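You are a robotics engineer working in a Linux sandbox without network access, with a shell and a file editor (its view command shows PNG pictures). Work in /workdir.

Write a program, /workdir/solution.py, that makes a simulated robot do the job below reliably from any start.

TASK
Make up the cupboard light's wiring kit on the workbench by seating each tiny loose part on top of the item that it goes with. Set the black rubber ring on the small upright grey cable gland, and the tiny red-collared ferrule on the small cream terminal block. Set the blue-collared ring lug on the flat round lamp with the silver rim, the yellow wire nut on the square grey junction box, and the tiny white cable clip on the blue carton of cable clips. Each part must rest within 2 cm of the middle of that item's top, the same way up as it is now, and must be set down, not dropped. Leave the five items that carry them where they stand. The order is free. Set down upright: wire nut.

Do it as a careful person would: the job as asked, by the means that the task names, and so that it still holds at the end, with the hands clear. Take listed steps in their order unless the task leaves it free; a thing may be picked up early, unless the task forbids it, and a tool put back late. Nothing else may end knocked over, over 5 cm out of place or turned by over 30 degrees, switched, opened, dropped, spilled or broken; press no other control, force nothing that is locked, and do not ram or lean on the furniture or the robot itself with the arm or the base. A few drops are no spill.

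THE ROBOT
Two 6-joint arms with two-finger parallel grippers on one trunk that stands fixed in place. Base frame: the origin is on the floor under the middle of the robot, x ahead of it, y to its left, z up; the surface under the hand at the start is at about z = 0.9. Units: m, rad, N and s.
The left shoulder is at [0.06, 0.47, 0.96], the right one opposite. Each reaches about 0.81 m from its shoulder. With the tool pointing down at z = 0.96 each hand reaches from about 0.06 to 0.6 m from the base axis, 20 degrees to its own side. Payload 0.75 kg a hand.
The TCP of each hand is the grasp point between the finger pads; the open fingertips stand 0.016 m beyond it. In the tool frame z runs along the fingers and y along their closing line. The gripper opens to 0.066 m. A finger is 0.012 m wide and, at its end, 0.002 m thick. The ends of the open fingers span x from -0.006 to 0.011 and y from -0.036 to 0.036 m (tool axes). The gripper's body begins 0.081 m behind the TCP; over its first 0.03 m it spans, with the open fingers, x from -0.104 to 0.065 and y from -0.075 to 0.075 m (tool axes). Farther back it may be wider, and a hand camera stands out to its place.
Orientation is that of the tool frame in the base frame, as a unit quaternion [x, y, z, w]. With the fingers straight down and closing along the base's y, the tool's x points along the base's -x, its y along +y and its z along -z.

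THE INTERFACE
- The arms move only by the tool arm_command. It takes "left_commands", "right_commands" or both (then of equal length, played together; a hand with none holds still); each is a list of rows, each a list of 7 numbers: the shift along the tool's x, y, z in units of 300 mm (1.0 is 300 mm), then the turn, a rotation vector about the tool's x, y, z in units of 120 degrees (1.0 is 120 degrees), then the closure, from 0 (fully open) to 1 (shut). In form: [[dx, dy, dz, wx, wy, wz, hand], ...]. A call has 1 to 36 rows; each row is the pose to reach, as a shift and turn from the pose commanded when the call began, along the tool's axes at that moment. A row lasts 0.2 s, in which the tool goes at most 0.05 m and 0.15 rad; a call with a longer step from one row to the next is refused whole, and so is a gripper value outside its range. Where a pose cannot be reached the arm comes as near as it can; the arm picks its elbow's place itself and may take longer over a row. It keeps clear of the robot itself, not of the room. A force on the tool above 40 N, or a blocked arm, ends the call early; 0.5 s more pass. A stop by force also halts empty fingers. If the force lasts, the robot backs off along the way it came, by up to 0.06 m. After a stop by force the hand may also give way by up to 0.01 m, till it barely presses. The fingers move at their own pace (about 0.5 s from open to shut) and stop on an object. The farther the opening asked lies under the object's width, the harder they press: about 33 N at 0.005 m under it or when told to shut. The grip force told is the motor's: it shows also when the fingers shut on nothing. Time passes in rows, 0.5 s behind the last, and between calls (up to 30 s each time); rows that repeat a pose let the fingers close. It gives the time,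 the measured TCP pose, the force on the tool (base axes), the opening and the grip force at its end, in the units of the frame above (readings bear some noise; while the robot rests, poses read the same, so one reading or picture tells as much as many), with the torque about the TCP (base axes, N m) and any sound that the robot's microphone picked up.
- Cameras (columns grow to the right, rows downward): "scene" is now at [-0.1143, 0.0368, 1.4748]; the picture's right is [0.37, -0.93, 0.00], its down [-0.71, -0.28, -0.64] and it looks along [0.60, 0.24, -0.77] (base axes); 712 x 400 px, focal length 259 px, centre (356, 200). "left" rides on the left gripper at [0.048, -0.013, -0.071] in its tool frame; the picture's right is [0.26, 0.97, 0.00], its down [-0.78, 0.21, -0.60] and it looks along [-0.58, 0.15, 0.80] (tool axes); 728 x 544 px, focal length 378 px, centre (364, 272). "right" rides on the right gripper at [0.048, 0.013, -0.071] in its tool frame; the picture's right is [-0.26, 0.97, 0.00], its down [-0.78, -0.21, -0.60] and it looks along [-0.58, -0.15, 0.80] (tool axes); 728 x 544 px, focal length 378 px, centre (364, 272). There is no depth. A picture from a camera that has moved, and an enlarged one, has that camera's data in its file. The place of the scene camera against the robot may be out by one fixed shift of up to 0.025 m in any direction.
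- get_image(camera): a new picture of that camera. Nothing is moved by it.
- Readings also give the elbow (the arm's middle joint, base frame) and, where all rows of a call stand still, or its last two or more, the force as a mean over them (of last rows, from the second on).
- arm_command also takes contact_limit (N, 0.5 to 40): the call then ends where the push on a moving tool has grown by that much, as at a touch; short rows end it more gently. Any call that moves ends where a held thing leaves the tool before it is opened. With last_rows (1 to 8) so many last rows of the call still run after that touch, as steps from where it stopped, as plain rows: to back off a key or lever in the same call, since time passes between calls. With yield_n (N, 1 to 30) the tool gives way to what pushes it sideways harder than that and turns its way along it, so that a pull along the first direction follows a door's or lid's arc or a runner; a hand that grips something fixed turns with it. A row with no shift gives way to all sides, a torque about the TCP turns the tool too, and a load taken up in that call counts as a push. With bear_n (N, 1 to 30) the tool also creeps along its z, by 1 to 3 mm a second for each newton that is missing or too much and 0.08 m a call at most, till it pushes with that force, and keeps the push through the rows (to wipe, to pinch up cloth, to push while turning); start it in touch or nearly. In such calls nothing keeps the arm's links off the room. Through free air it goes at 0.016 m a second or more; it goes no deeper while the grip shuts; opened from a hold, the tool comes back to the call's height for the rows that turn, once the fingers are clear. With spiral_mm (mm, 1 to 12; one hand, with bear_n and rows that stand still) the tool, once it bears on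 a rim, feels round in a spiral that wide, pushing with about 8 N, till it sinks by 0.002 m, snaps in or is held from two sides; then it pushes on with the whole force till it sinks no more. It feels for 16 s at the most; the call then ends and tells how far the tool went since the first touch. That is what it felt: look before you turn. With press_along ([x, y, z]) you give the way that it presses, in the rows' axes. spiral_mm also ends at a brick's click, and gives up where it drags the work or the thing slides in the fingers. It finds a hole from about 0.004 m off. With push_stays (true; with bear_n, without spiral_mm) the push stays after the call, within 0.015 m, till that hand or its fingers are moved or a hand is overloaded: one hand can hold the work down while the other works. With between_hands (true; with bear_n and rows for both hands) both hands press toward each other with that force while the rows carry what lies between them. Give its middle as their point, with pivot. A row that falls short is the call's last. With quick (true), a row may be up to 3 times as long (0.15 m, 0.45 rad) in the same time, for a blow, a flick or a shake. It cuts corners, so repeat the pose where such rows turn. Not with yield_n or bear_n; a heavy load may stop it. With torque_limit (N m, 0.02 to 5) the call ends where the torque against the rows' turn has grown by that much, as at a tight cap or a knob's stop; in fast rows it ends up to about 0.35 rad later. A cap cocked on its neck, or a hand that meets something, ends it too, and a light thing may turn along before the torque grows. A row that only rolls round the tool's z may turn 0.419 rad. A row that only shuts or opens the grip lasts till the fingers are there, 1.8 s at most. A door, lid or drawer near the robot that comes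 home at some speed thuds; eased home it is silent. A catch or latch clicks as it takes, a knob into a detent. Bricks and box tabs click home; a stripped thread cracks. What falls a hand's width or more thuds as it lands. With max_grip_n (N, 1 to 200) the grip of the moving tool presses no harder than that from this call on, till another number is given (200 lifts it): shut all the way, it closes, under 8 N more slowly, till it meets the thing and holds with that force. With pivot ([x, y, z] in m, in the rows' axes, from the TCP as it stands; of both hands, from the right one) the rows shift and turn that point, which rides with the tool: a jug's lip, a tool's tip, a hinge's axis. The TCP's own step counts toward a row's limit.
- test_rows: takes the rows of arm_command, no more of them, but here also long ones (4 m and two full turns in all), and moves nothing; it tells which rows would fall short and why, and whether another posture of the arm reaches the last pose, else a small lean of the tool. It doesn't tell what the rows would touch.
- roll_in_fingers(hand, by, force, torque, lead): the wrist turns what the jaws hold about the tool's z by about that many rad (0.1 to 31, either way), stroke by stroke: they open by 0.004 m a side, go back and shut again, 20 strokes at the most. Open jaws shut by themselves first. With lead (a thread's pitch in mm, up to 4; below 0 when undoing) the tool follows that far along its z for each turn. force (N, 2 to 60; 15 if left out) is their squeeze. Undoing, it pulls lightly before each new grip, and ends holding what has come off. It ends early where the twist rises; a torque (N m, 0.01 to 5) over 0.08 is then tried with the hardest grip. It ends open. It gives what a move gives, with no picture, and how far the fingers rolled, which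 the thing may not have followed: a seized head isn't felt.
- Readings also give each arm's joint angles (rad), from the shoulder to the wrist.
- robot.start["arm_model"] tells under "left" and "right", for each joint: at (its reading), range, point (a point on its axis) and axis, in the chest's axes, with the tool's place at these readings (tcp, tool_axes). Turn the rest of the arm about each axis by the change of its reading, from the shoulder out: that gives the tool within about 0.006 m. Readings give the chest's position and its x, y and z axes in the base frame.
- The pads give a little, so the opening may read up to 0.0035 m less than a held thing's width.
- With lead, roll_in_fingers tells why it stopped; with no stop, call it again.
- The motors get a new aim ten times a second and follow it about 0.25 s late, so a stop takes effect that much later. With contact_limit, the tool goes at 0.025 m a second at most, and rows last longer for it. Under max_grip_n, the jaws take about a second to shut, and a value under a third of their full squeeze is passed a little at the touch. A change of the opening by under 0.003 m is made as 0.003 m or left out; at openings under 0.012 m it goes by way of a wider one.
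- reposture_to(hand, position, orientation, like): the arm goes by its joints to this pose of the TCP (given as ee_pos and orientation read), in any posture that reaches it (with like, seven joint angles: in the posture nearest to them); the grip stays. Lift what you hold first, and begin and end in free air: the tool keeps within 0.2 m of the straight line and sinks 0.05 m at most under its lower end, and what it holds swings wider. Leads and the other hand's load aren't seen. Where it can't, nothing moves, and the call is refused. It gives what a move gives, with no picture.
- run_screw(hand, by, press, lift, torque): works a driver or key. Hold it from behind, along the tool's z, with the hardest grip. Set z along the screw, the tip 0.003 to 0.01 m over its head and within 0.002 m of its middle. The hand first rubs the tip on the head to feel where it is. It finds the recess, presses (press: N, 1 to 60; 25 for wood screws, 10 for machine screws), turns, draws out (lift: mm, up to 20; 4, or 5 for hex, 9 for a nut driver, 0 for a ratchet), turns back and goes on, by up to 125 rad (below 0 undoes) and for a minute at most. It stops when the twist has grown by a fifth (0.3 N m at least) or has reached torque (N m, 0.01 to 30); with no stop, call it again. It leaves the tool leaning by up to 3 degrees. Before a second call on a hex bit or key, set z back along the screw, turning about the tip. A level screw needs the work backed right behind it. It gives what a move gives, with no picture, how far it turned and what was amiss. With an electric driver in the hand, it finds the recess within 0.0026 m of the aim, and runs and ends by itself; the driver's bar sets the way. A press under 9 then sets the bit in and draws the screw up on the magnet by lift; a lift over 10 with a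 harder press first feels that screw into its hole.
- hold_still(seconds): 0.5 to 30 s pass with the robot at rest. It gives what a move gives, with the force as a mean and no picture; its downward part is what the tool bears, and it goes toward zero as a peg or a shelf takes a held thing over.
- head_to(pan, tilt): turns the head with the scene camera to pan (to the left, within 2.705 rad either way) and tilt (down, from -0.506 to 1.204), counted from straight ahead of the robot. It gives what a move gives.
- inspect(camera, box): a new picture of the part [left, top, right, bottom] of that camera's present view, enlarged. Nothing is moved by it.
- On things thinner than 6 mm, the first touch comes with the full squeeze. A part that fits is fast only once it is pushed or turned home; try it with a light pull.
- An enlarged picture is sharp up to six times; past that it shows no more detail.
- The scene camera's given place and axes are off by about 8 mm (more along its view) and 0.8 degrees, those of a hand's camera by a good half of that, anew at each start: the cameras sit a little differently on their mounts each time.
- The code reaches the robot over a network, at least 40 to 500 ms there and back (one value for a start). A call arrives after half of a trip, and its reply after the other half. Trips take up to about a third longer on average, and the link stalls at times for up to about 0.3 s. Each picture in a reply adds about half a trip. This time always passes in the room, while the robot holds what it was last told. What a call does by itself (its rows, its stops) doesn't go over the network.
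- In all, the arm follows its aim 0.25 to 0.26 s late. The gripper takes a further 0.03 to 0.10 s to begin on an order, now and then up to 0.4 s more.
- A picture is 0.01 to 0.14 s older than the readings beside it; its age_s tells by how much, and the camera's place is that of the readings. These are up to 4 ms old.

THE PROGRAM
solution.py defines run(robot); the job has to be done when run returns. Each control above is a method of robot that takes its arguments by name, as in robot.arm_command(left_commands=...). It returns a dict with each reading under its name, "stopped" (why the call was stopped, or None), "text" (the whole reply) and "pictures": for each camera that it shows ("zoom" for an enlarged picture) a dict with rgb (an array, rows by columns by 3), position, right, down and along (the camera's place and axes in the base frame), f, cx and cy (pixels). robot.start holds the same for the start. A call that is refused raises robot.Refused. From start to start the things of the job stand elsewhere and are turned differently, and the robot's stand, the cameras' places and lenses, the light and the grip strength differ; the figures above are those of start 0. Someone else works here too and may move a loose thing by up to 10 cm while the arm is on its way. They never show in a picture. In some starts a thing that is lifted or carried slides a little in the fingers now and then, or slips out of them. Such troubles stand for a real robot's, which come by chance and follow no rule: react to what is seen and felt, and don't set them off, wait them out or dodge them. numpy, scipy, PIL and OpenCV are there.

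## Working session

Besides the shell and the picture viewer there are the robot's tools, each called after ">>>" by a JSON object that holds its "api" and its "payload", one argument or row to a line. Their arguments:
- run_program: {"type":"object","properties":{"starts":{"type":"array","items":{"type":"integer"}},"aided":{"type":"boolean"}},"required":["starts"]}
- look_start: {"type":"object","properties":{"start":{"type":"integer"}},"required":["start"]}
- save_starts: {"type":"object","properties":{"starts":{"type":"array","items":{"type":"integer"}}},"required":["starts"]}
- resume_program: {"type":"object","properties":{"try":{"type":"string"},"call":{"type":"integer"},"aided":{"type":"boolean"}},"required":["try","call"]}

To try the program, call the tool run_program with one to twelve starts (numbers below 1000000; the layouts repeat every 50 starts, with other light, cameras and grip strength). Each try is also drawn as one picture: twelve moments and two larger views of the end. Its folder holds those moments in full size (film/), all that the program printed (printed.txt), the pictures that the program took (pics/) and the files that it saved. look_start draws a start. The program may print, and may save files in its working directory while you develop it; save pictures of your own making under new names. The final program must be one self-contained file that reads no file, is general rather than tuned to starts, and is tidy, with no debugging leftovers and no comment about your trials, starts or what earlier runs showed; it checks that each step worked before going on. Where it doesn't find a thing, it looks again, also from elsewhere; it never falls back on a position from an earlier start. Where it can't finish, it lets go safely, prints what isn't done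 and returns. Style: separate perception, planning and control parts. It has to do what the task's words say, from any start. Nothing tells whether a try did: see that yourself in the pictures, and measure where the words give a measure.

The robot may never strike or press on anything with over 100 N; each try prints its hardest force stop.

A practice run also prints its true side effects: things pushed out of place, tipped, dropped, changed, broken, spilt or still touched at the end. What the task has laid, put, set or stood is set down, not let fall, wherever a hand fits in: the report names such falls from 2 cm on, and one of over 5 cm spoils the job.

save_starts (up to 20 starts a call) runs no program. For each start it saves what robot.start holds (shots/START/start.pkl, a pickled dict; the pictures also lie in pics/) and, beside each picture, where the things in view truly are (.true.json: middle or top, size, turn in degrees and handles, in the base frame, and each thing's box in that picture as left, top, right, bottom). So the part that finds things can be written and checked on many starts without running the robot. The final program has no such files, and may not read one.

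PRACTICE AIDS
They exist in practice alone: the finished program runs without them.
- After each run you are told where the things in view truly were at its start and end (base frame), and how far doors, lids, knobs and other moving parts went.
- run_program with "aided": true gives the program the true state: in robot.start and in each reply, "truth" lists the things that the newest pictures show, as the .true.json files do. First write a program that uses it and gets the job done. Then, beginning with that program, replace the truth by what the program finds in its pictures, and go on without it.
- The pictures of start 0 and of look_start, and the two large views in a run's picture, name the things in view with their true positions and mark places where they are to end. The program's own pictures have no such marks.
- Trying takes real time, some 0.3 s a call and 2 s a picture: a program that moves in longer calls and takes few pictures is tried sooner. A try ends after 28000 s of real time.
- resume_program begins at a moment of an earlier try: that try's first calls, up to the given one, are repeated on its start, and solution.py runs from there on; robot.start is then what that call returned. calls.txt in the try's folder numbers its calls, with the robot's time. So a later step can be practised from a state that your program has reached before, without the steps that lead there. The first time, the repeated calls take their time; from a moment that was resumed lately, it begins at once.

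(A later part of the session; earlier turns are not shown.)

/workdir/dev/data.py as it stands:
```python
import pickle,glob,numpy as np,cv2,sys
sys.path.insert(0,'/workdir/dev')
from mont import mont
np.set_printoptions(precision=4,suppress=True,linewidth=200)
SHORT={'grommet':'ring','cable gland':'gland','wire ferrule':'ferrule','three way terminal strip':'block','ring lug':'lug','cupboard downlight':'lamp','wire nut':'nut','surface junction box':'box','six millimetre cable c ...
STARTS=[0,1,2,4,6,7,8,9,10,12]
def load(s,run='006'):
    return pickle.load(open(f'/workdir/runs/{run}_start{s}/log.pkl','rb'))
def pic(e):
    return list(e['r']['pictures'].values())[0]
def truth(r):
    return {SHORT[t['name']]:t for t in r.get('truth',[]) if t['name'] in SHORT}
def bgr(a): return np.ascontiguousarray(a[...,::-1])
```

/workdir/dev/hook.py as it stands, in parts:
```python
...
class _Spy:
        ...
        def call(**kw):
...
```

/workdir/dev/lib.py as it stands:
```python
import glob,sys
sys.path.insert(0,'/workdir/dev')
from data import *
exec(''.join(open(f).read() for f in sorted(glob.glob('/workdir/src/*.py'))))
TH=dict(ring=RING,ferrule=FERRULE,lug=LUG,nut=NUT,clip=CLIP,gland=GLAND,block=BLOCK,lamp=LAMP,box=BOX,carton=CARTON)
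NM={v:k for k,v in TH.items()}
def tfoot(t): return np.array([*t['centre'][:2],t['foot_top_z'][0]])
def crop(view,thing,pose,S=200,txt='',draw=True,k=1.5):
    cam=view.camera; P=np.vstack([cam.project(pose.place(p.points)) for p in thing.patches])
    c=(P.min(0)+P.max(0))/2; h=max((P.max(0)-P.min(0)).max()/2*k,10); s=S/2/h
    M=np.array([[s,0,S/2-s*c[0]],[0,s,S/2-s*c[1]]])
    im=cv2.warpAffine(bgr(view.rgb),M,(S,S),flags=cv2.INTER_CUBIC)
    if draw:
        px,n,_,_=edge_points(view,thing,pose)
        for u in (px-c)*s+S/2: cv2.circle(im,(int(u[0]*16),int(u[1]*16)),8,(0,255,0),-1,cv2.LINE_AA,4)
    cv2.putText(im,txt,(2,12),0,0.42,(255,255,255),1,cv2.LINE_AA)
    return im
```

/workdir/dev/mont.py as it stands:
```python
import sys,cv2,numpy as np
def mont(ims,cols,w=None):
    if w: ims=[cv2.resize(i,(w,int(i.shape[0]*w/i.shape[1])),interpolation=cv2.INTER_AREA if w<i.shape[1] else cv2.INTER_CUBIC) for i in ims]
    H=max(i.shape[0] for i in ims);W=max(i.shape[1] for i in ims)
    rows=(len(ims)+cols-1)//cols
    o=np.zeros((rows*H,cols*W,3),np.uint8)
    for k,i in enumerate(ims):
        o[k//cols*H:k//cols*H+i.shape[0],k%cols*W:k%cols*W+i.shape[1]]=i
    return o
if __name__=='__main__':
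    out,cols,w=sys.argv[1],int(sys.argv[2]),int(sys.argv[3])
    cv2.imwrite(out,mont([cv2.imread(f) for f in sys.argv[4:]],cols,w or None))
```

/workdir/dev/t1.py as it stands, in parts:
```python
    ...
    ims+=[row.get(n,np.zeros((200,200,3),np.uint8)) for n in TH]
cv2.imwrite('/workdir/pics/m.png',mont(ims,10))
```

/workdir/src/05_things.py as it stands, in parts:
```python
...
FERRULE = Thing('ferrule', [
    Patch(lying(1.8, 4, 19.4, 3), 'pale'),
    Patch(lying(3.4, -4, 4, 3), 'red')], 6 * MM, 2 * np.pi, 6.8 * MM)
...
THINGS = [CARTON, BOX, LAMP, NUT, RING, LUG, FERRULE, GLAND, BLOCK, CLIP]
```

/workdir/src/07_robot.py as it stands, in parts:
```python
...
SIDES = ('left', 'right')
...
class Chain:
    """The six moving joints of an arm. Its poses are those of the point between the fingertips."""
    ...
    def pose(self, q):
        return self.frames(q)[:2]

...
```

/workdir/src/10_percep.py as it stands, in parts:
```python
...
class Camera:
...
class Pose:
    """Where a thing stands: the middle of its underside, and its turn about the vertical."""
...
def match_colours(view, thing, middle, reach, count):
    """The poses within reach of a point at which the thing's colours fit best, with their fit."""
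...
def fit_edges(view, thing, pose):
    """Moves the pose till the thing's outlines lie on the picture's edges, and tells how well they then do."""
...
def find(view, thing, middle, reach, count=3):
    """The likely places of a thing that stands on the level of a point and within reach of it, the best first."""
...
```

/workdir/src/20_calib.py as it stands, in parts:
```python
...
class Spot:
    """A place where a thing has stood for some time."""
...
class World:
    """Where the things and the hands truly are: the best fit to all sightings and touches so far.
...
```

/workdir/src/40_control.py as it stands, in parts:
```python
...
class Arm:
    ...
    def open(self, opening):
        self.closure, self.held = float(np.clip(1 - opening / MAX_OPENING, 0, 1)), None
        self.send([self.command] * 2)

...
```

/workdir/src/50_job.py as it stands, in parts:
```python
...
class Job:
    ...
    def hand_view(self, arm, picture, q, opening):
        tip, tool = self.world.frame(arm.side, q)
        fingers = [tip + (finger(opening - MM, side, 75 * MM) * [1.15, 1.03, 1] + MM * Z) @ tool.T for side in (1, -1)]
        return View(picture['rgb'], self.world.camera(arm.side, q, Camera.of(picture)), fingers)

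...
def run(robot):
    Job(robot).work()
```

```bash
cd /workdir/runs && ls 007_start1/pics/*.png | xargs -n1 basename | tr '\n' ' '; python ../dev/mont.py ../pics/m.png 4 500 007_start1/pics/{024_left,030_left,046_left,051_left,151_left,152_left,157_left,163_left}.png 007_start4/pics/{030,036,041,046}_left.png 2>&1 | tail -1
```

```text
000_left.png 000_right.png 000_scene.png 010_scene.png 011_zoom.png 012_zoom.png 013_zoom.png 017_left.png 021_left.png 025_left.png 029_left.png 031_left.png 037_left.png 041_left.png 043_left.png 049_left.png 052_left.png 054_left.png 057_left.png 063_left.png 069_left.png 071_left.png 078_right.png 081_right.png 086_right.png 089_right.png 092_right.png 100_right.png 107_right.png 109_right.png 111_right.png 114_right.png 122_right.png 126_right.png 128_right.png 132_right.png 134_right.png 139_right.png 142_right.png 144_right.png 146_right.png 153_right.png 157_right.png 159_right.png 165_left.png 168_left.png 173_left.png 175_left.png 177_left.png 180_left.png 185_left.png 190_left.png 192_left.png 195_scene.png 196_zoom.png 197_zoom.png 198_zoom.png AttributeError: 'NoneType' object has no attribute 'shape'
```

```bash
cd /workdir && head -20 runs/007_start1/calls.txt | tr '\n' ';'; cat >> dev/lib.py <<'E'
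def runlog(run):
    import os
    d=glob.glob(f'/workdir/runs/{run}')[0]; D=pickle.load(open(d+'/log.pkl','rb'))
    F=[f for f in sorted(glob.glob(d+'/pics/*.png'),key=lambda f:int(os.path.basename(f).split('_')[0])) if not os.path.basename(f).startswith('000')]
    P=[e for e in D['log'] if e['name'] in('get_image','inspect')]
    assert len(F)==len(P),(len(F),len(P))
    for e,f in zip(P,F): e['file']=f
    D['pics']={e['call']:e for e in P}
    return D
def epic(e):
    p=dict(list(e['r']['pictures'].values())[0]); p['rgb']=bgr(cv2.imread(e['file'])); return p
E
cat > dev/show.py <<'E'
# show.py cols width run:call,call[:crop] ...
from lib import *
ims=[]
for a in sys.argv[3:]:
    run,calls,*c=a.split(':'); D=runlog(run)
    for k in calls.split(','):
        k=min(D['pics'],key=lambda x:abs(x-int(k)-0.1)); im=cv2.imread(D['pics'][k]['file'])
        if c and im.shape[0]==544: im=im[80:350,184:544]
        im=cv2.resize(im,(int(sys.argv[2]),im.shape[0]*int(sys.argv[2])//im.shape[1]),interpolation=cv2.INTER_CUBIC if c else cv2.INTER_AREA)
        cv2.putText(im,f'{run[-2:]}:{k}',(3,14),0,0.5,(0,255,0),1,cv2.LINE_AA); ims.append(im)
cv2.imwrite('/workdir/pics/m.png',mont(ims,int(sys.argv[1])))
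E
cd dev; python show.py 4 450 007_start1:30,46,51,56,58,152,161,163:c 007_start4:30,36,41,48:c
```

```text
1 0.8 s reposture_to;2 1.6 s reposture_to;3 2.9 s head_to;4 5.7 s arm_command;5 9.3 s arm_command;6 13.2 s arm_command;7 16.8 s arm_command;8 16.9 s get_image;9 17.1 s inspect;10 17.3 s inspect;11 17.5 s inspect;12 21.7 s arm_command;13 26.3 s arm_command;14 26.4 s get_image;15 27.9 s arm_command;16 31.4 s arm_command;17 31.5 s get_image;18 32.8 s arm_command;19 40.0 s arm_command;20 40.1 s get_image;
```

View /workdir/pics/m.png

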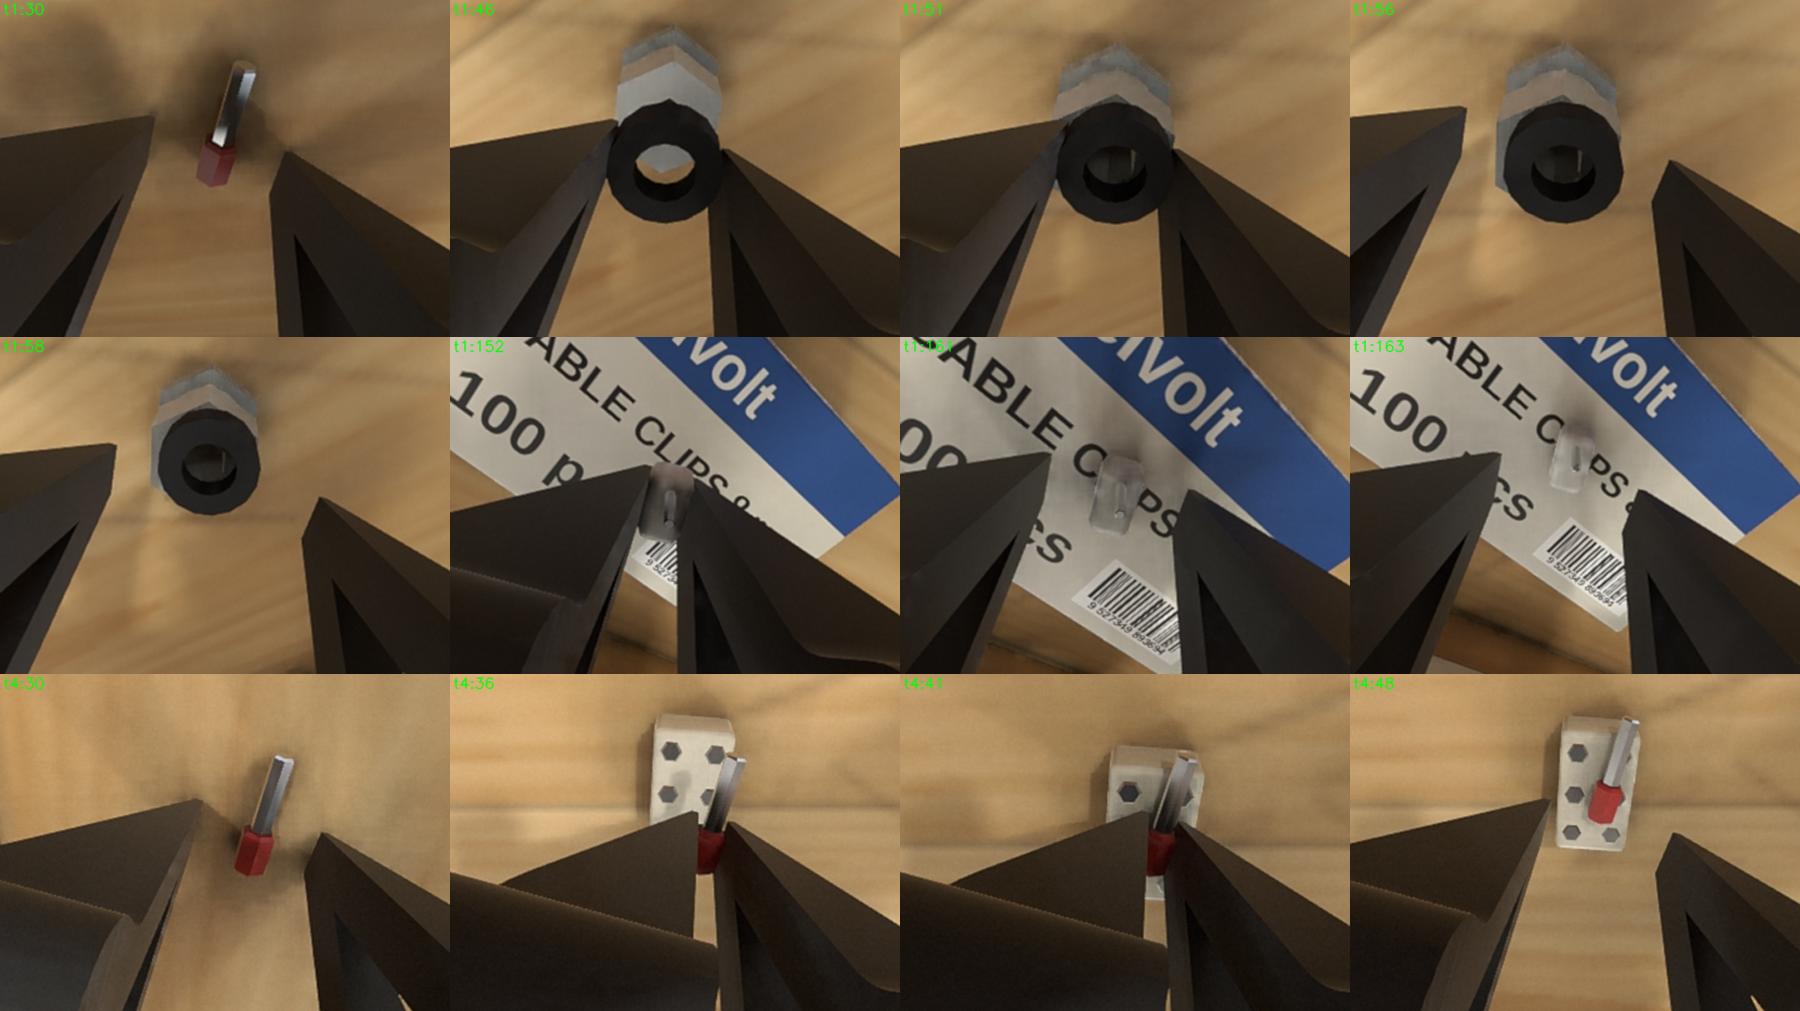

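```bash
cd /workdir/dev && cat >> lib.py <<'E'
def replay(D,e):
    st=D['start']; W=World({h:Chain(st,h) for h in SIDES}); W.errors=e['errors']; W.mounts={k:Camera(**v) for k,v in e['mounts'].items()}
    for th in THINGS:
        if th.name in e['now']: W.now[th]=Spot(Pose(*e['now'][th.name]))
    return W
E
python - <<'E'
from lib import *
D=runlog('007_start1'); e=D['pics'][30]; W=replay(D,e); J=Job.__new__(Job); J.world=W
class A: side='left'
V=J.hand_view(A,epic(e),e['q'],e['opening']); P=W.pose(FERRULE)
for r in match_colours(V,FERRULE,P.foot,0.012,2): print(r); f=fit_edges(V,FERRULE,r.pose); print(f)
print(P,find(V,FERRULE,P.foot,0.012))
for run in ('007_start1','007_start4'):
    D=runlog(run); ch={h:Chain(D['start'],h) for h in SIDES}
    for e in D['log']:
        if e['name']=='follow' and run[-1]=='1' and 18<e['call']<106:
            c=ch[e['side']]; p0,pt,p=(c.pose(e[k])[0]*1e3 for k in('q0','qt','q'))
            print(e['call'],e['speed'],'want',np.round(pt-p0,1),'err',np.round(p-pt,1),'dq',np.round((e['qt']-e['q0'])*1e3).astype(int),'eq',np.round((e['q']-e['qt'])*1e3).astype(int))
E
```

```text
Find(pose=Pose(foot=array([0.4625, 0.0499, 0.9   ]), yaw=np.float64(2.7227136331111543)), quality=0.44266319274902344)
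Find(pose=Pose(foot=array([0.4636, 0.0489, 0.8977]), yaw=np.float64(2.6910156745931935)), quality=np.float64(0.9639584422111511))
Pose(foot=array([0.4612, 0.0499, 0.9   ]), yaw=np.float64(2.6999923238140457)) [Find(pose=Pose(foot=array([0.4636, 0.0489, 0.8977]), yaw=np.float64(2.6910156745931935)), quality=np.float64(0.63821615044348))]
19 0.12 want [ 60.3  50.8 -19.6] err [ 0.9 -0.3 -4.7] dq [-192   13   48    4  -67 3187] eq [-1  5  8  0 -8  0]
22 0.12 want [  29.9 -137.1  -94.4] err [ 1.2 -2.4 -1.7] dq [  188   333  -226   -53  -279 -1596] eq [  2  10 -12  -2  -1   0]
24 0.12 want [  3.9  -4.  -34.7] err [-1.3  0.4 -3.9] dq [  0  31  60  -2 -88   7] eq [ 0  1 10  2 -5 -3]
26 0.05 want [  8.2  -7.2 -15.8] err [ 0.5 -0.8 -1. ] dq [  0  61 -58  -7  -2  42] eq [ 1  4 -4 -3 -1  3]
27 0.02 want [-0.5  0.8 -7. ] err [ 0.1 -0.7  4.9] dq [ -1  -1  26   3 -23  -2] eq [ 0 -8 -1  1  1  0]
28 0.02 want [-0.1  0.7 -6. ] err [ 0.4 -0.8  5.9] dq [ 0  8  4 -1 -5  0] eq [  0 -12   4   2  -5   0]
32 0.12 want [-192.2  -17.2   58.6] err [-0.1 -1.9 -0.6] dq [ 296 -284  288   62  164 -581] eq [ 2  4 -4  1 -3  0]
34 0.12 want [  2.    1.9 -33.8] err [-0.2  0.1 -0.7] dq [ -6  18  84   0 -97  -1] eq [ 0  1  1  1 -1 -7]
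36 0.05 want [  0.4  -0.2 -18.8] err [ 0.9 -0.1 -0.3] dq [ -1  16  38   0 -54   7] eq [-2  4 -6  2  4 -1]
37 0.02 want [-0.9  0.1 -7.7] err [ 0.4 -0.7  2.1] dq [  2   3  21  -2 -27   1] eq [  2   1 -10  -4   9   5]
38 0.02 want [-0.4  0.7 -6. ] err [ 0.6 -0.8  6. ] dq [ -2   2  17   4 -20  -5] eq [ -2 -10  -4   3   4  -5]
43 0.05 want [-0.  0. 15.] err [ 0.7  0.6 -0.3] dq [  1  -4 -45  -2  60   5] eq [-1  0  2 -2 -1  4]
45 0.12 want [161.2 113.9  36.9] err [-0.6 -0.2 -1.3] dq [-405   11 -143    2  132  113] eq [  3   8 -10  -4  12   3]
47 0.05 want [  0.6   0.2 -12.7] err [ 0.1 -0.9 -0.9] dq [ -3  -3  47   4 -55  -3] eq [ 2  3 -2 -2 -1  4]
48 0.02 want [-0.   0.9 -9.1] err [0.7 0.1 1.9] dq [ -2   2  27   2 -29  -4] eq [ -1   3 -11   0  11   1]
49 0.02 want [-0.7 -0.1 -6. ] err [ 1.4 -0.3  5.9] dq [  1   0  21   0 -23  -1] eq [-1 -8 -6 -1  3 -1]
52 0.02 want [-0.   0.   0.8] err [-0.2  0.6 -0.6] dq [ 0  0 -2  0  2  0] eq [ 0  0  3 -2  0  0]
53 0.02 want [ 0.2 -0.6  1.6] err [-0.1  0.3 -1.1] dq [ 0  0 -5  2  3  0] eq [ 0  1  2 -2 -1  0]
57 0.05 want [-0.  0. 19.] err [ 0.3  1.4 -0.9] dq [ -2   1 -65   4  76  -1] eq [-3 -2  6  1 -4 -3]
59 0.12 want [-96.1 202.9 152.5] err [0.8 0.8 0. ] dq [-306 -675  415   -1  258   74] eq [-3  4 -4  0  4  3]
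60 0.12 want [-10.9 270.1  19.9] err [-0.7  0.1 -1.2] dq [-909   24  -93    0   66   -3] eq [-1 -1  5  0 -2  2]
62 0.12 want [ 29.1 372.6 -38.7] err [ 0.3  0.9 -0.8] dq [1144  182  -82    3 -104    7] eq [ 1  0  3  0 -6  9]
65 0.12 want [-0.2 98.6  0.6] err [ 0.1  0.2 -0.6] dq [  189   245  -341     1   100 -1200] eq [ 0  5 -5  1  5 -1]
68 0.12 want [ 59.9 -51.3 -19.5] err [ 0.7 -0.2 -3.9] dq [-193   10   51    5  -67 3186] eq [-2  6  4  2 -3 -3]
71 0.12 want [-77.   74.4 -84.7] err [-0.5  1.4 -0.7] dq [ 383 -136  519 -321 -535 -697] eq [-1  2 -2  7 -2 -4]
73 0.12 want [ -7.7   4.5 -36.5] err [-0.8  0.3 -1.4] dq [ 24  36  76 -23 -95  63] eq [-1  2  1  7 -1 -1]
75 0.05 want [ -0.4  -0.1 -19.8] err [-1.3 -0.5 -1.2] dq [  6  14  55 -28 -78   7] eq [1 0 4 1 0 9]
76 0.05 want [1.3 0.5 1.2] err [1.3 1.3 0.3] dq [-1  0 -4 -1  0 -9] eq [-2  1 -3  0 -5 -2]
77 0.05 want [-1.3 -1.3 -0.3] err [-1.   0.9  0.6] dq [ 2 -1  3 -1  5  2] eq [ 3  0 -3  1  3  3]
78 0.02 want [ 0.9 -0.8 -8.6] err [0.  0.7 1.2] dq [ -3  11  16  -5 -26   6] eq [ 1 -1 -3  0  2  4]
79 0.02 want [-0.1 -0.6 -6.1] err [-0.1  1.7  6.1] dq [ -1   8  10  -3 -15   1] eq [  4 -10  -5  -5   6   8]
82 0.05 want [ 0.  -0.   6.1] err [-1.   0.4  1.4] dq [  2 -10  -6  -2  12 -13] eq [ 2 -2 -3  2  6 -1]
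83 0.05 want [ 0.  -2.  -1.5] err [ 0.5 -0.5  0.2] dq [-2 -3  9 -3 -6  9] eq [-1  0  0 -1  0 -1]
84 0.02 want [-0.6  0.6 -8.2] err [ 1.1 -1.   1.5] dq [  1  11  13  -4 -23  10] eq [-2 -1 -4  0  8  3]
85 0.02 want [-1.2  1.1 -6. ] err [1.2 0.1 6.3] dq [  2   7  11  -2 -21   2] eq [  0 -11  -4  -5   7   4]
90 0.05 want [ 0.3 -0.3 15.1] err [0.1 0.7 0.4] dq [ -1 -19 -27  11  44 -35] eq [ 2  3 -5 -1  4  3]
92 0.12 want [122.5 101.9  19.5] err [ 1.1 -1.  -0.9] dq [ -182   409  -726   312    94 -1273] eq [-3  4 -5  2  5 -3]
94 0.05 want [ -1.1   1.2 -13.1] err [-0.5 -0.1 -3.1] dq [  3   2  41  -3 -47   4] eq [ 1  4  1 -1  0  3]
95 0.05 want [0.5 0.1 3.1] err [-0.9 -0.3 -3. ] dq [-1 -4 -1  1  0 -3] eq [ 1  5  0  0  4 -5]
96 0.02 want [ 0.8  0.4 -7. ] err [-0.4  0.6  3.8] dq [ -1   1  24   0 -33   5] eq [ 1 -4 -5  1  6 -6]
97 0.02 want [ 0.4 -0.6 -6. ] err [-0.2  1.1  3.7] dq [ -1   5  10  -1 -13   6] eq [ 1 -4 -4  0  2  1]
98 0.02 want [ 0.2 -1.1 -6.1] err [0.8 1.8 6. ] dq [-1  6  9  0 -8 -1] eq [ 1 -5 -7  0  1  4]
101 0.02 want [ 0.  -0.   0.8] err [ 0.  -0.   1.2] dq [ 0  0 -2  0  2  0] eq [ 1  0 -4 -3  4  2]
105 0.05 want [ 0.2 -0.3 17.9] err [ 0.8 -0.4  1.1] dq [ -2   0 -62   7  72  -9] eq [-1 -3  2 -1 -3  0]
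```

```bash
cd /workdir; ls; wc -l src/*.py dev/*.py; cat src/00_head.py src/05_things.py src/07_robot.py
```

```text
dev
pics
runs
shots
solution.py
src
start0
   48 src/00_head.py
   89 src/05_things.py
   77 src/07_robot.py
  260 src/10_percep.py
  112 src/20_calib.py
  143 src/30_plan.py
  151 src/40_control.py
  187 src/50_job.py
    9 dev/a1.py
    9 dev/a2.py
   27 dev/ba.py
   42 dev/ba2.py
  119 dev/base.py
   13 dev/data.py
   54 dev/dims.py
   66 dev/fing.py
   53 dev/hook.py
   12 dev/layouts.py
   33 dev/lib.py
   12 dev/mont.py
   18 dev/mount.py
   11 dev/show.py
   14 dev/t1.py
   23 dev/t2.py
   55 dev/t3.py
   16 dev/t4.py
   24 dev/t5.py
   18 dev/t6.py
 1695 total
"""Seats five tiny wiring parts on the items that they go with.

Perception   finds the things by fitting simple shapes to pictures.
Calibration  works out from all sightings where things, fingertips and cameras truly are.
Planning     chooses the arm, the grip and the ways through the air.
Control      moves the soft arms and feels for surfaces.
The job      picks, places, checks and mends.

Lengths are in metres and angles in radians, in the base frame, unless a name says otherwise.
"""
import copy
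from dataclasses import dataclass, field

import cv2
import numpy as np
from scipy.optimize import least_squares
from scipy.spatial.transform import Rotation

MM = 0.001
BENCH_Z = 0.9
X, Y, Z = np.eye(3)


class Trouble(Exception):
    """A step has not worked."""


class Lost(Trouble):
    """A thing is not where it should be."""


def turn(axis, angle=1.0):
    """The rotation matrix of the rotation vector axis * angle."""
    return cv2.Rodrigues(np.asarray(axis, float) * angle)[0]


def turn_vector(matrix):
    return Rotation.from_matrix(matrix).as_rotvec()


def wrap(angle, period=2 * np.pi):
    return (angle + period / 2) % period - period / 2


def norm(vector):
    return np.linalg.norm(vector, axis=-1)


# ======================================================================================
# The things of the job
# ======================================================================================

@dataclass
class Patch:
    """A convex piece of a thing. Later patches hide earlier ones."""
    points: np.ndarray
    colour: str = None      # None: it may have any colour
    edged: bool = True      # whether its outline is sure to show


@dataclass(eq=False)
class Thing:
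    name: str
    patches: list
    height: float
    symmetry: float         # the turn after which it looks the same; 0 if it is round
    width: float = 0.0      # of a part, where the fingers take it

    def __post_init__(self):
        self.colour = [p.colour for p in self.patches if p.colour not in (None, 'dark')][-1]
        self.face_z = np.concatenate([p.points for p in self.patches if p.colour == self.colour])[:, 2].mean()
        self.points = np.vstack([p.points for p in self.patches])
        self.radius = norm(self.points[:, :2]).max()


def upright(radius, *levels, sides=16, at=(0, 0), phase=0.0):
    """Corners of a regular polygon at each level; all in millimetres."""
    angles = phase + np.arange(sides) * 2 * np.pi / sides
    return MM * np.array([[at[0] + radius * np.cos(a), at[1] + radius * np.sin(a), z]
                          for z in levels for a in angles])


def lying(radius, x0, x1, z):
    """Corners of a hexagonal rod along x that lies on a flat; all in millimetres."""
    angles = np.arange(6) * np.pi / 3
    return MM * np.array([[x, radius * np.cos(a), z + radius * np.sin(a)] for x in (x0, x1) for a in angles])


def slab(length, width, *levels, corner=0.0, at=(0, 0)):
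    """Corners of a rounded rectangle at each level; all in millimetres."""
    return np.vstack([upright(corner, *levels, sides=12,
                              at=(at[0] + i * (length / 2 - corner), at[1] + j * (width / 2 - corner)))
                      for i in (-1, 1) for j in (-1, 1)])


RING = Thing('rubber ring', [
    Patch(upright(10.8, 0, 7), 'black'),
    Patch(upright(6, 7), edged=False)], 7 * MM, 0, 21.5 * MM)
FERRULE = Thing('ferrule', [
    Patch(lying(1.8, 4, 19.4, 3), 'pale'),
    Patch(lying(3.4, -4, 4, 3), 'red')], 6 * MM, 2 * np.pi, 6.8 * MM)
LUG = Thing('ring lug', [
    Patch(upright(6, 0.6, at=(13, 0)), 'pale'),
    Patch(upright(2.85, 0.6, at=(13, 0))),
    Patch(lying(3.4, -6.6, 6.6, 3), 'blue')], 6 * MM, 2 * np.pi, 6.8 * MM)
NUT = Thing('wire nut', [
    Patch(np.vstack([upright(6.05, 0), upright(5.7, 6.4), upright(3.35, 22)]), 'yellow')], 22 * MM, 0, 12.5 * MM)
CLIP = Thing('cable clip', [
    Patch(slab(14, 8, 0, 6, corner=2), edged=False),
    Patch(slab(14, 8.1, 2.5, 7.2, corner=2.3), 'pale')], 8 * MM, np.pi, 8 * MM)
GLAND = Thing('cable gland', [
    Patch(upright(14.5, 0, 6), edged=False),
    Patch(upright(13.6, 6, 30, sides=6), edged=False),
    Patch(upright(13.6, 30, sides=6), 'pale'),
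    Patch(upright(5.1, 30, sides=6), 'dark')], 30 * MM, np.pi / 3)
BLOCK = Thing('terminal block', [
    Patch(slab(30, 18, 0, 13, corner=1.5), edged=False),
    Patch(slab(30, 17.8, 13.3, corner=1.5), 'pale'),
    *(Patch(upright(2.25, 14.2, sides=6, at=(x, y))) for x in (-10, 0, 10) for y in (-5, 5))], 14 * MM, np.pi)
LAMP = Thing('lamp', [
    Patch(upright(34, 0, 7), edged=False),
    Patch(np.vstack([upright(34, 7, sides=24), upright(30, 12, sides=24)])),
    Patch(upright(26.8, 13.6, sides=24), 'pale')], 12 * MM, 0)
BOX = Thing('junction box', [
    Patch(slab(92, 24, 6, 26), edged=False),
    Patch(slab(24, 92, 6, 26), edged=False),
    Patch(slab(80, 80, 0, 34, corner=5), edged=False),
    Patch(slab(78.2, 78.2, 31, 37.3, corner=6.3), 'pale')], 40 * MM, np.pi / 2)
CARTON = Thing('carton of clips', [
    Patch(slab(100, 65, 0, 55)),
    Patch(slab(100, 47.6, 55, at=(0, -8.7)), 'pale'),
    Patch(slab(100, 17.4, 55, at=(0, 23.8)), 'blue')], 55 * MM, 2 * np.pi)

CARRIER = {RING: GLAND, FERRULE: BLOCK, LUG: LAMP, NUT: BOX, CLIP: CARTON}
THINGS = [CARTON, BOX, LAMP, NUT, RING, LUG, FERRULE, GLAND, BLOCK, CLIP]


# ======================================================================================
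# The robot's geometry
# ======================================================================================

SIDES = ('left', 'right')
MAX_OPENING = 66 * MM
TIP = np.array([3.5, 0, 16]) * MM       # the middle between the fingertips, in the tool frame


def finger(opening, side, length):
    """Corners of the last stretch of one finger (side is 1 or -1), from the middle between the tips."""
    return np.array([[x, side * (opening / 2 + y), -back]
                     for back in (0, length)
                     for x in (-4.2 * MM - 0.347 * back, 5.8 * MM + 0.2 * back)
                     for y in (0.096 * back, 1.7 * MM + 0.444 * back)])


class Chain:
    """The six moving joints of an arm. Its poses are those of the point between the fingertips."""
    MOVING = [0, 1, 3, 4, 5, 6]

    def __init__(self, start, side):
        model, chest = start['arm_model'][side], np.round(start['chest position'], 3)
        self.zero, self.points, axes, self.range = (np.array(model[key], float)[self.MOVING]
                                                    for key in ('at', 'point', 'axis', 'range'))
        self.points += chest
        self.axes = axes / norm(axes)[:, None]
        self.crosses = np.array([np.cross(np.eye(3), axis) for axis in self.axes])
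        self.tool = Rotation.from_matrix(np.array(model['tool_axes']).T).as_matrix()
        self.tip = chest + model['tcp'] + self.tool @ TIP
        self.shoulder = self.points[0]

    def frames(self, q):
        """Tip, tool axes, joint axes and joint points, for one set of joint angles or for many."""
        angles = (q - self.zero)[..., None, None]
        turns = np.eye(3) + np.sin(angles) * self.crosses + (1 - np.cos(angles)) * (self.crosses @ self.crosses)
        rotation, shift = np.eye(3), np.zeros(3)
        axes, points = np.empty((2,) + q.shape + (3,))
        for j, (axis, point) in enumerate(zip(self.axes, self.points)):
            axes[..., j, :], points[..., j, :] = rotation @ axis, rotation @ point + shift
            rotation = rotation @ turns[..., j, :, :]
            shift = points[..., j, :] - rotation @ point
        return rotation @ self.tip + shift, rotation @ self.tool, axes, points

    def pose(self, q):
        return self.frames(q)[:2]

    def loads(self, q):
        """The lever of the hand's weight about each joint."""
        tip, tool, axes, points = self.frames(q)
        return (np.cross((tip - 0.12 * tool[..., 2])[..., None, :] - points, -Z) * axes).sum(-1)

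    def jacobian(self, q):
        tip, _, axes, points = self.frames(q)
        return np.vstack([np.cross(axes, tip - points).T, axes.T])

    def solve(self, tip, tool, q, pose=None):
        """Joint angles near q that give this pose (by the given pose function), or None."""
        for _ in range(25):
            at, axes = (pose or self.pose)(q)
            error = np.append(tip - at, cv2.Rodrigues(tool @ axes.T)[0])
            if abs(error).max() < 1e-5:
                return q
            slopes = self.jacobian(q)
            step = np.linalg.solve(slopes.T @ slopes + 1e-6 * np.eye(6), slopes.T @ error)
            q = q + step * min(1.0, 0.4 / abs(step).max())
        return None

    def read(self, reply, side):
        """The joint angles of a reply, refined by its finer reading of the tool's place."""
        q = np.array(reply[side + '_joint angles'])[self.MOVING]
        told = Rotation.from_quat(reply[side + '_orientation']).as_matrix()
        tool = Rotation.from_matrix([told, self.pose(q)[1]]).mean().as_matrix()
        refined = self.solve(reply[side + '_ee_pos'] + tool @ TIP, tool, q)
        return q if refined is None else refined
```

```bash
cd /workdir; cat src/10_percep.py
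```

```text
# ======================================================================================
# Perception
# ======================================================================================

@dataclass
class Camera:
    position: np.ndarray
    axes: np.ndarray        # columns: the picture's right, its down, the line of sight
    f: float
    centre: np.ndarray

    @classmethod
    def of(cls, picture):
        axes = np.array([picture[key] for key in ('right', 'down', 'along')]).T
        return cls(np.array(picture['position'], float), Rotation.from_matrix(axes).as_matrix(),
                   picture['f'], np.array([picture['cx'], picture['cy']]) - 0.5)

    def at(self, position, axes):
        return Camera(position, axes, self.f, self.centre)

    def depth(self, points):
        return (points - self.position) @ self.axes[:, 2]

    def project(self, points):
        local = (points - self.position) @ self.axes
        return self.centre + self.f * local[..., :2] / np.maximum(local[..., 2:], 5 * MM)

    def lift(self, pixels, z):
        """Where the rays through these pixels meet the level z."""
        flat = (pixels - self.centre) / self.f
        rays = flat @ self.axes[:, :2].T + self.axes[:, 2]
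        return self.position + rays * ((z - self.position[2]) / rays[..., 2])[..., None]


@dataclass
class Pose:
    """Where a thing stands: the middle of its underside, and its turn about the vertical."""
    foot: np.ndarray
    yaw: float = 0.0

    def place(self, points):
        return self.foot + points @ turn(Z, self.yaw).T


def ramp(value, zero, one):
    return np.clip((value - zero) / (one - zero), 0, 1)


def sample(image, pixels):
    """Bilinear values of an image at an array of pixels."""
    flat = pixels.reshape(1, -1, 2).astype(np.float32)
    values = cv2.remap(image, flat, None, cv2.INTER_LINEAR, borderMode=cv2.BORDER_REPLICATE)
    return values.reshape(pixels.shape[:-1] + image.shape[2:])


def hull(pixels):
    return cv2.convexHull(pixels.astype(np.float32))[:, 0].astype(float)


def paint(canvas, pixels, value):
    corners = np.round(np.clip(hull(pixels), -1e4, 1e4) * 16).astype(np.int32)
    cv2.fillConvexPoly(canvas, corners, value, shift=4)


def outline(corners, count):
    """Evenly spread points on a convex polygon, and its outward normals there."""
    sides = np.roll(corners, -1, 0) - corners
    ends = np.cumsum(norm(sides))
    along = (np.arange(count) + 0.5) * ends[-1] / count
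    index = np.searchsorted(ends, along)
    way = sides[index] / norm(sides[index])[:, None]
    return corners[index] + sides[index] - way * (ends[index] - along)[:, None], way[:, ::-1] * [1, -1]


def outside(corners, points):
    """How far the points lie outside a convex polygon; below zero if they lie in it."""
    normals = (np.roll(corners, -1, 0) - corners)[:, ::-1] * [1, -1]
    normals /= norm(normals)[:, None]
    return ((points[:, None] - corners) * normals).sum(-1).max(1)


class View:
    """A picture, with its colours told against the bench's wood, which takes out light and colour cast."""

    def __init__(self, rgb, camera, hidden=()):
        self.rgb, self.camera = rgb, camera
        self.visible = np.ones(rgb.shape[:2], np.float32)
        self.visible[[0, 1, -2, -1]] = self.visible[:, [0, 1, -2, -1]] = 0
        self.visible = self.without(hidden).visible
        log = np.log(cv2.GaussianBlur(rgb.astype(np.float32), (0, 0), 0.8) + 8)
        red, yellow, light = log[..., 0] - log[..., 1], log[..., 1] - log[..., 2], log.mean(2)
        wood = (red > 0.08) & (yellow > 0.2) & (light > 4) & (self.visible > 0)
        wood = wood if wood.mean() > 0.01 else light > 0
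        red, yellow, light = (channel - np.median(channel[wood]) for channel in (red, yellow, light))
        self.tones = np.dstack([red, yellow, 0.5 * light])
        grey = -(red + yellow)
        self.colours = {
            'pale': ramp(grey, 0.14, 0.3) * ramp(grey, 0.85, 0.65) * ramp(light, -0.9, -0.6),
            'blue': ramp(grey, 0.6, 0.9),
            'red': ramp(red - yellow, 0.3, 0.5) * ramp(grey, 0.3, 0.1),
            'yellow': ramp(yellow - red, 0.25, 0.5),
            'dark': ramp(light, -0.3, -0.6),
            'black': ramp(light, -0.6, -0.9) * ramp(abs(grey - 0.4), 0.45, 0.3)}

    def without(self, bodies):
        """The same view with these convex bodies (arrays of corners) left out."""
        view = copy.copy(self)
        view.visible = self.visible.copy()
        for points in bodies:
            if self.camera.depth(points).max() > 10 * MM:
                paint(view.visible, self.camera.project(points), 0)
        return view

    def steps(self, pixels, normals, offsets):
        """How strongly the colour changes across each pixel, at each offset along its normal."""
        line = pixels[:, None] + normals[:, None] * offsets[:, None]
        return norm(sample(self.tones, line + 1.2 * normals[:, None]) - sample(self.tones, line - 1.2 * normals[:, None]))


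@dataclass
class Find:
    pose: Pose
    quality: float


def match_colours(view, thing, middle, reach, count):
    """The poses within reach of a point at which the thing's colours fit best, with their fit."""
    eye, level = view.camera.position, middle[2] + thing.face_z
    cell = min(thing.radius / 12, 0.6 * MM + thing.radius / 25)
    if min(eye[2] - middle[2] - thing.height, view.camera.depth(middle)) < 20 * MM:
        return []

    def flatten(points):
        return (eye + (points - eye) * ((level - eye[2]) / (points[:, 2] - eye[2]))[:, None] - middle)[:, :2] / cell

    turns = int(round(thing.symmetry / np.radians(12)))
    yaws = np.arange(turns) * thing.symmetry / turns if turns else [0.0]
    drawn = [[flatten(Pose(middle, yaw).place(p.points)) for p in thing.patches] for yaw in yaws]
    half = int(max(abs(points).max() for patches in drawn for points in patches)) + 6
    span = np.ceil(np.broadcast_to(reach, 2) / cell).astype(int)
    grid = np.stack(np.meshgrid(*(np.arange(-n - half, n + half + 1) * cell for n in span), [thing.face_z]), -1)[:, :, 0]
    pixels = view.camera.project(middle + grid).astype(np.float32)
    seen = cv2.remap(view.visible, pixels, None, cv2.INTER_LINEAR)
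    colours = sorted({p.colour for p in thing.patches if p.colour})
    maps = {c: (cv2.remap(view.colours[c], pixels, None, cv2.INTER_LINEAR) - 0.4) * seen for c in colours}

    fits = []
    for patches in drawn:
        labels = np.zeros((2 * half + 1,) * 2, np.uint8)
        for patch, points in zip(thing.patches, patches):
            paint(labels, points + half, 2 + colours.index(patch.colour) if patch.colour else 1)
        gap = cv2.distanceTransform((labels == 0).astype(np.uint8), cv2.DIST_L2, 3)
        around = (gap > 0.5) & (gap < 4)
        fit = 0
        for label, colour in enumerate(colours, 2):
            template = (labels == label) / max(1, (labels == label).sum()) - around / around.sum()
            weight = 2 if colour == thing.colour else 1
            fit = fit + weight * cv2.matchTemplate(maps[colour], template.astype(np.float32), cv2.TM_CCORR)
        fits.append(fit / (len(colours) + 1))
    best, which = np.max(fits, 0), np.argmax(fits, 0)

    found = []
    for _ in range(count):
        _, fit, _, (i, j) = cv2.minMaxLoc(best)
        if fit < 0.2:
            break
        found.append(Find(Pose(middle + np.append(([i, j] - span) * cell, 0), yaws[which[j, i]]), fit))
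        cv2.circle(best, (i, j), int(thing.radius / cell), 0, -1)
    return found


def edge_points(view, thing, pose):
    """Points on the thing's visible outlines: pixels, normals, levels, and the share that is in view."""
    hulls = [hull(view.camera.project(pose.place(p.points))) for p in thing.patches]
    spacing = sum(cv2.arcLength(h.astype(np.float32), True) for h, p in zip(hulls, thing.patches) if p.edged) / 120
    rows = []
    for index, (patch, corners) in enumerate(zip(thing.patches, hulls)):
        if patch.edged:
            pixels, normals = outline(corners, int(cv2.arcLength(corners.astype(np.float32), True) / spacing) + 1)
            free = np.ones(len(pixels), bool)
            for later in hulls[index + 1:]:
                free &= outside(later, pixels) > 1.0
            level = np.full(len(pixels), pose.foot[2] + patch.points[:, 2].mean())
            rows.append(np.column_stack([pixels, normals, level])[free])
    rows = np.vstack(rows)
    shown = sample(view.visible, rows[:, :2]) > 0.99
    return rows[shown, :2], rows[shown, 2:4], rows[shown, 4], shown.mean()


def fit_edges(view, thing, pose):
    """Moves the pose till the thing's outlines lie on the picture's edges, and tells how well they then do."""
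    camera = view.camera
    size = camera.f * thing.radius / camera.depth(pose.foot)
    level, support = pose.foot[2], 0.0
    for share in (0.2, 0.15, 0.1, 0.06, 0.04, 0.03):
        pixels, normals, levels, shown = edge_points(view, thing, pose)
        if shown < 0.4:
            return Find(pose, 0.0)
        reach = 1.2 + share * min(size, 80)
        offsets = np.linspace(-reach, reach, 25)
        steps = view.steps(pixels, normals, offsets)
        weights = (np.minimum(steps, 0.3 + 0.2 * steps) * np.exp(-(offsets / reach) ** 2)) ** 6 + 1e-30
        shifts = weights @ offsets / weights.sum(1)
        strength = ramp(steps[:, abs(offsets) <= reach / 2 + 1e-9].max(1), 0.04, 0.12)
        support = strength.mean() * ramp(shown, 0.0, 0.8)

        points = camera.lift(pixels, levels)
        ways = [X * MM, Y * MM, Z * MM, np.cross(Z, points - pose.foot) * MM / thing.radius * (thing.symmetry > 0)]
        slopes = np.column_stack([((camera.project(points + way) - pixels) * normals).sum(1) for way in ways])
        stay = np.array([0.01, 0.01, 0.1, 0.01])
        back = np.array([0, 0, (level - pose.foot[2]) / MM, 0])
        move = np.zeros(4)
        for _ in range(4):
            trust = (strength + 0.02) / (1 + ((shifts - slopes @ move) / (reach / 3)) ** 2)
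            move = np.linalg.solve(slopes.T * trust @ slopes + np.diag(stay), slopes.T * trust @ shifts + stay * back)
        pose = Pose(pose.foot + move[:3] * MM, pose.yaw + move[3] * MM / thing.radius)
    return Find(pose, support)


def find(view, thing, middle, reach, count=3):
    """The likely places of a thing that stands on the level of a point and within reach of it, the best first."""
    finds = []
    for rough in match_colours(view, thing, middle, reach, count):
        for close in match_colours(view, thing, rough.pose.foot, 0.6 * thing.radius, 1):
            fitted = fit_edges(view, thing, close.pose)
            misfit = abs(fitted.pose.foot[2] - middle[2]) / (view.camera.position[2] - middle[2])
            finds.append(Find(fitted.pose, fitted.quality * ramp(close.quality, 0, 0.65) * ramp(misfit, 0.3, 0.08)))
    return sorted(finds, key=lambda f: -f.quality)


def fit_mount(mount, shots):
    """A hand camera's true place against the fingertips, from the fingers' outlines in (picture, opening) shots."""
    images = [cv2.GaussianBlur(rgb[..., 0].astype(np.float32), (0, 0), 0.7) for rgb, _ in shots]
    wedges = [(image, finger(opening, side, 40 * MM)) for image, (_, opening) in zip(images, shots) for side in (1, -1)]
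    spread = np.repeat([5 * MM, 0.006], 3)

    def camera(change):
        return mount.at(mount.position + change[:3], turn(change[3:]) @ mount.axes)

    def edges(image, corners, reach):
        pixels, normals = outline(hull(corners), 150)
        near = norm(pixels - corners[:4].mean(0)) < 110
        pixels, normals, offsets = pixels[near], normals[near, None], np.linspace(-reach, reach, 61)
        line = pixels[:, None] + normals * offsets[:, None]
        steps = sample(image, line + normals) - sample(image, line - normals)
        weights = (np.maximum(steps, 0) ** 4 + 1e-9) * (abs(offsets - offsets[steps.argmax(1), None]) < 2)
        return (pixels + normals[:, 0] * (weights @ offsets / weights.sum(1))[:, None])[steps.max(1) > 12]

    def misses(change):
        return np.concatenate([outside(hull(camera(change).project(points)), pixels)
                               for (_, points), pixels in zip(wedges, measured)])

    change = np.zeros(6)
    for reach in (45, 30, 15, 8, 4, 2):
        measured = [edges(image, camera(change).project(points), reach) for image, points in wedges]
        change = least_squares(lambda c: np.append(0.3 * misses(c), 0.5 * c / spread), change,
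                               loss='soft_l1', f_scale=0.1 * reach, x_scale=spread).x
    return camera(change), (abs(misses(change)) < 0.7).sum() / len(wedges)
```

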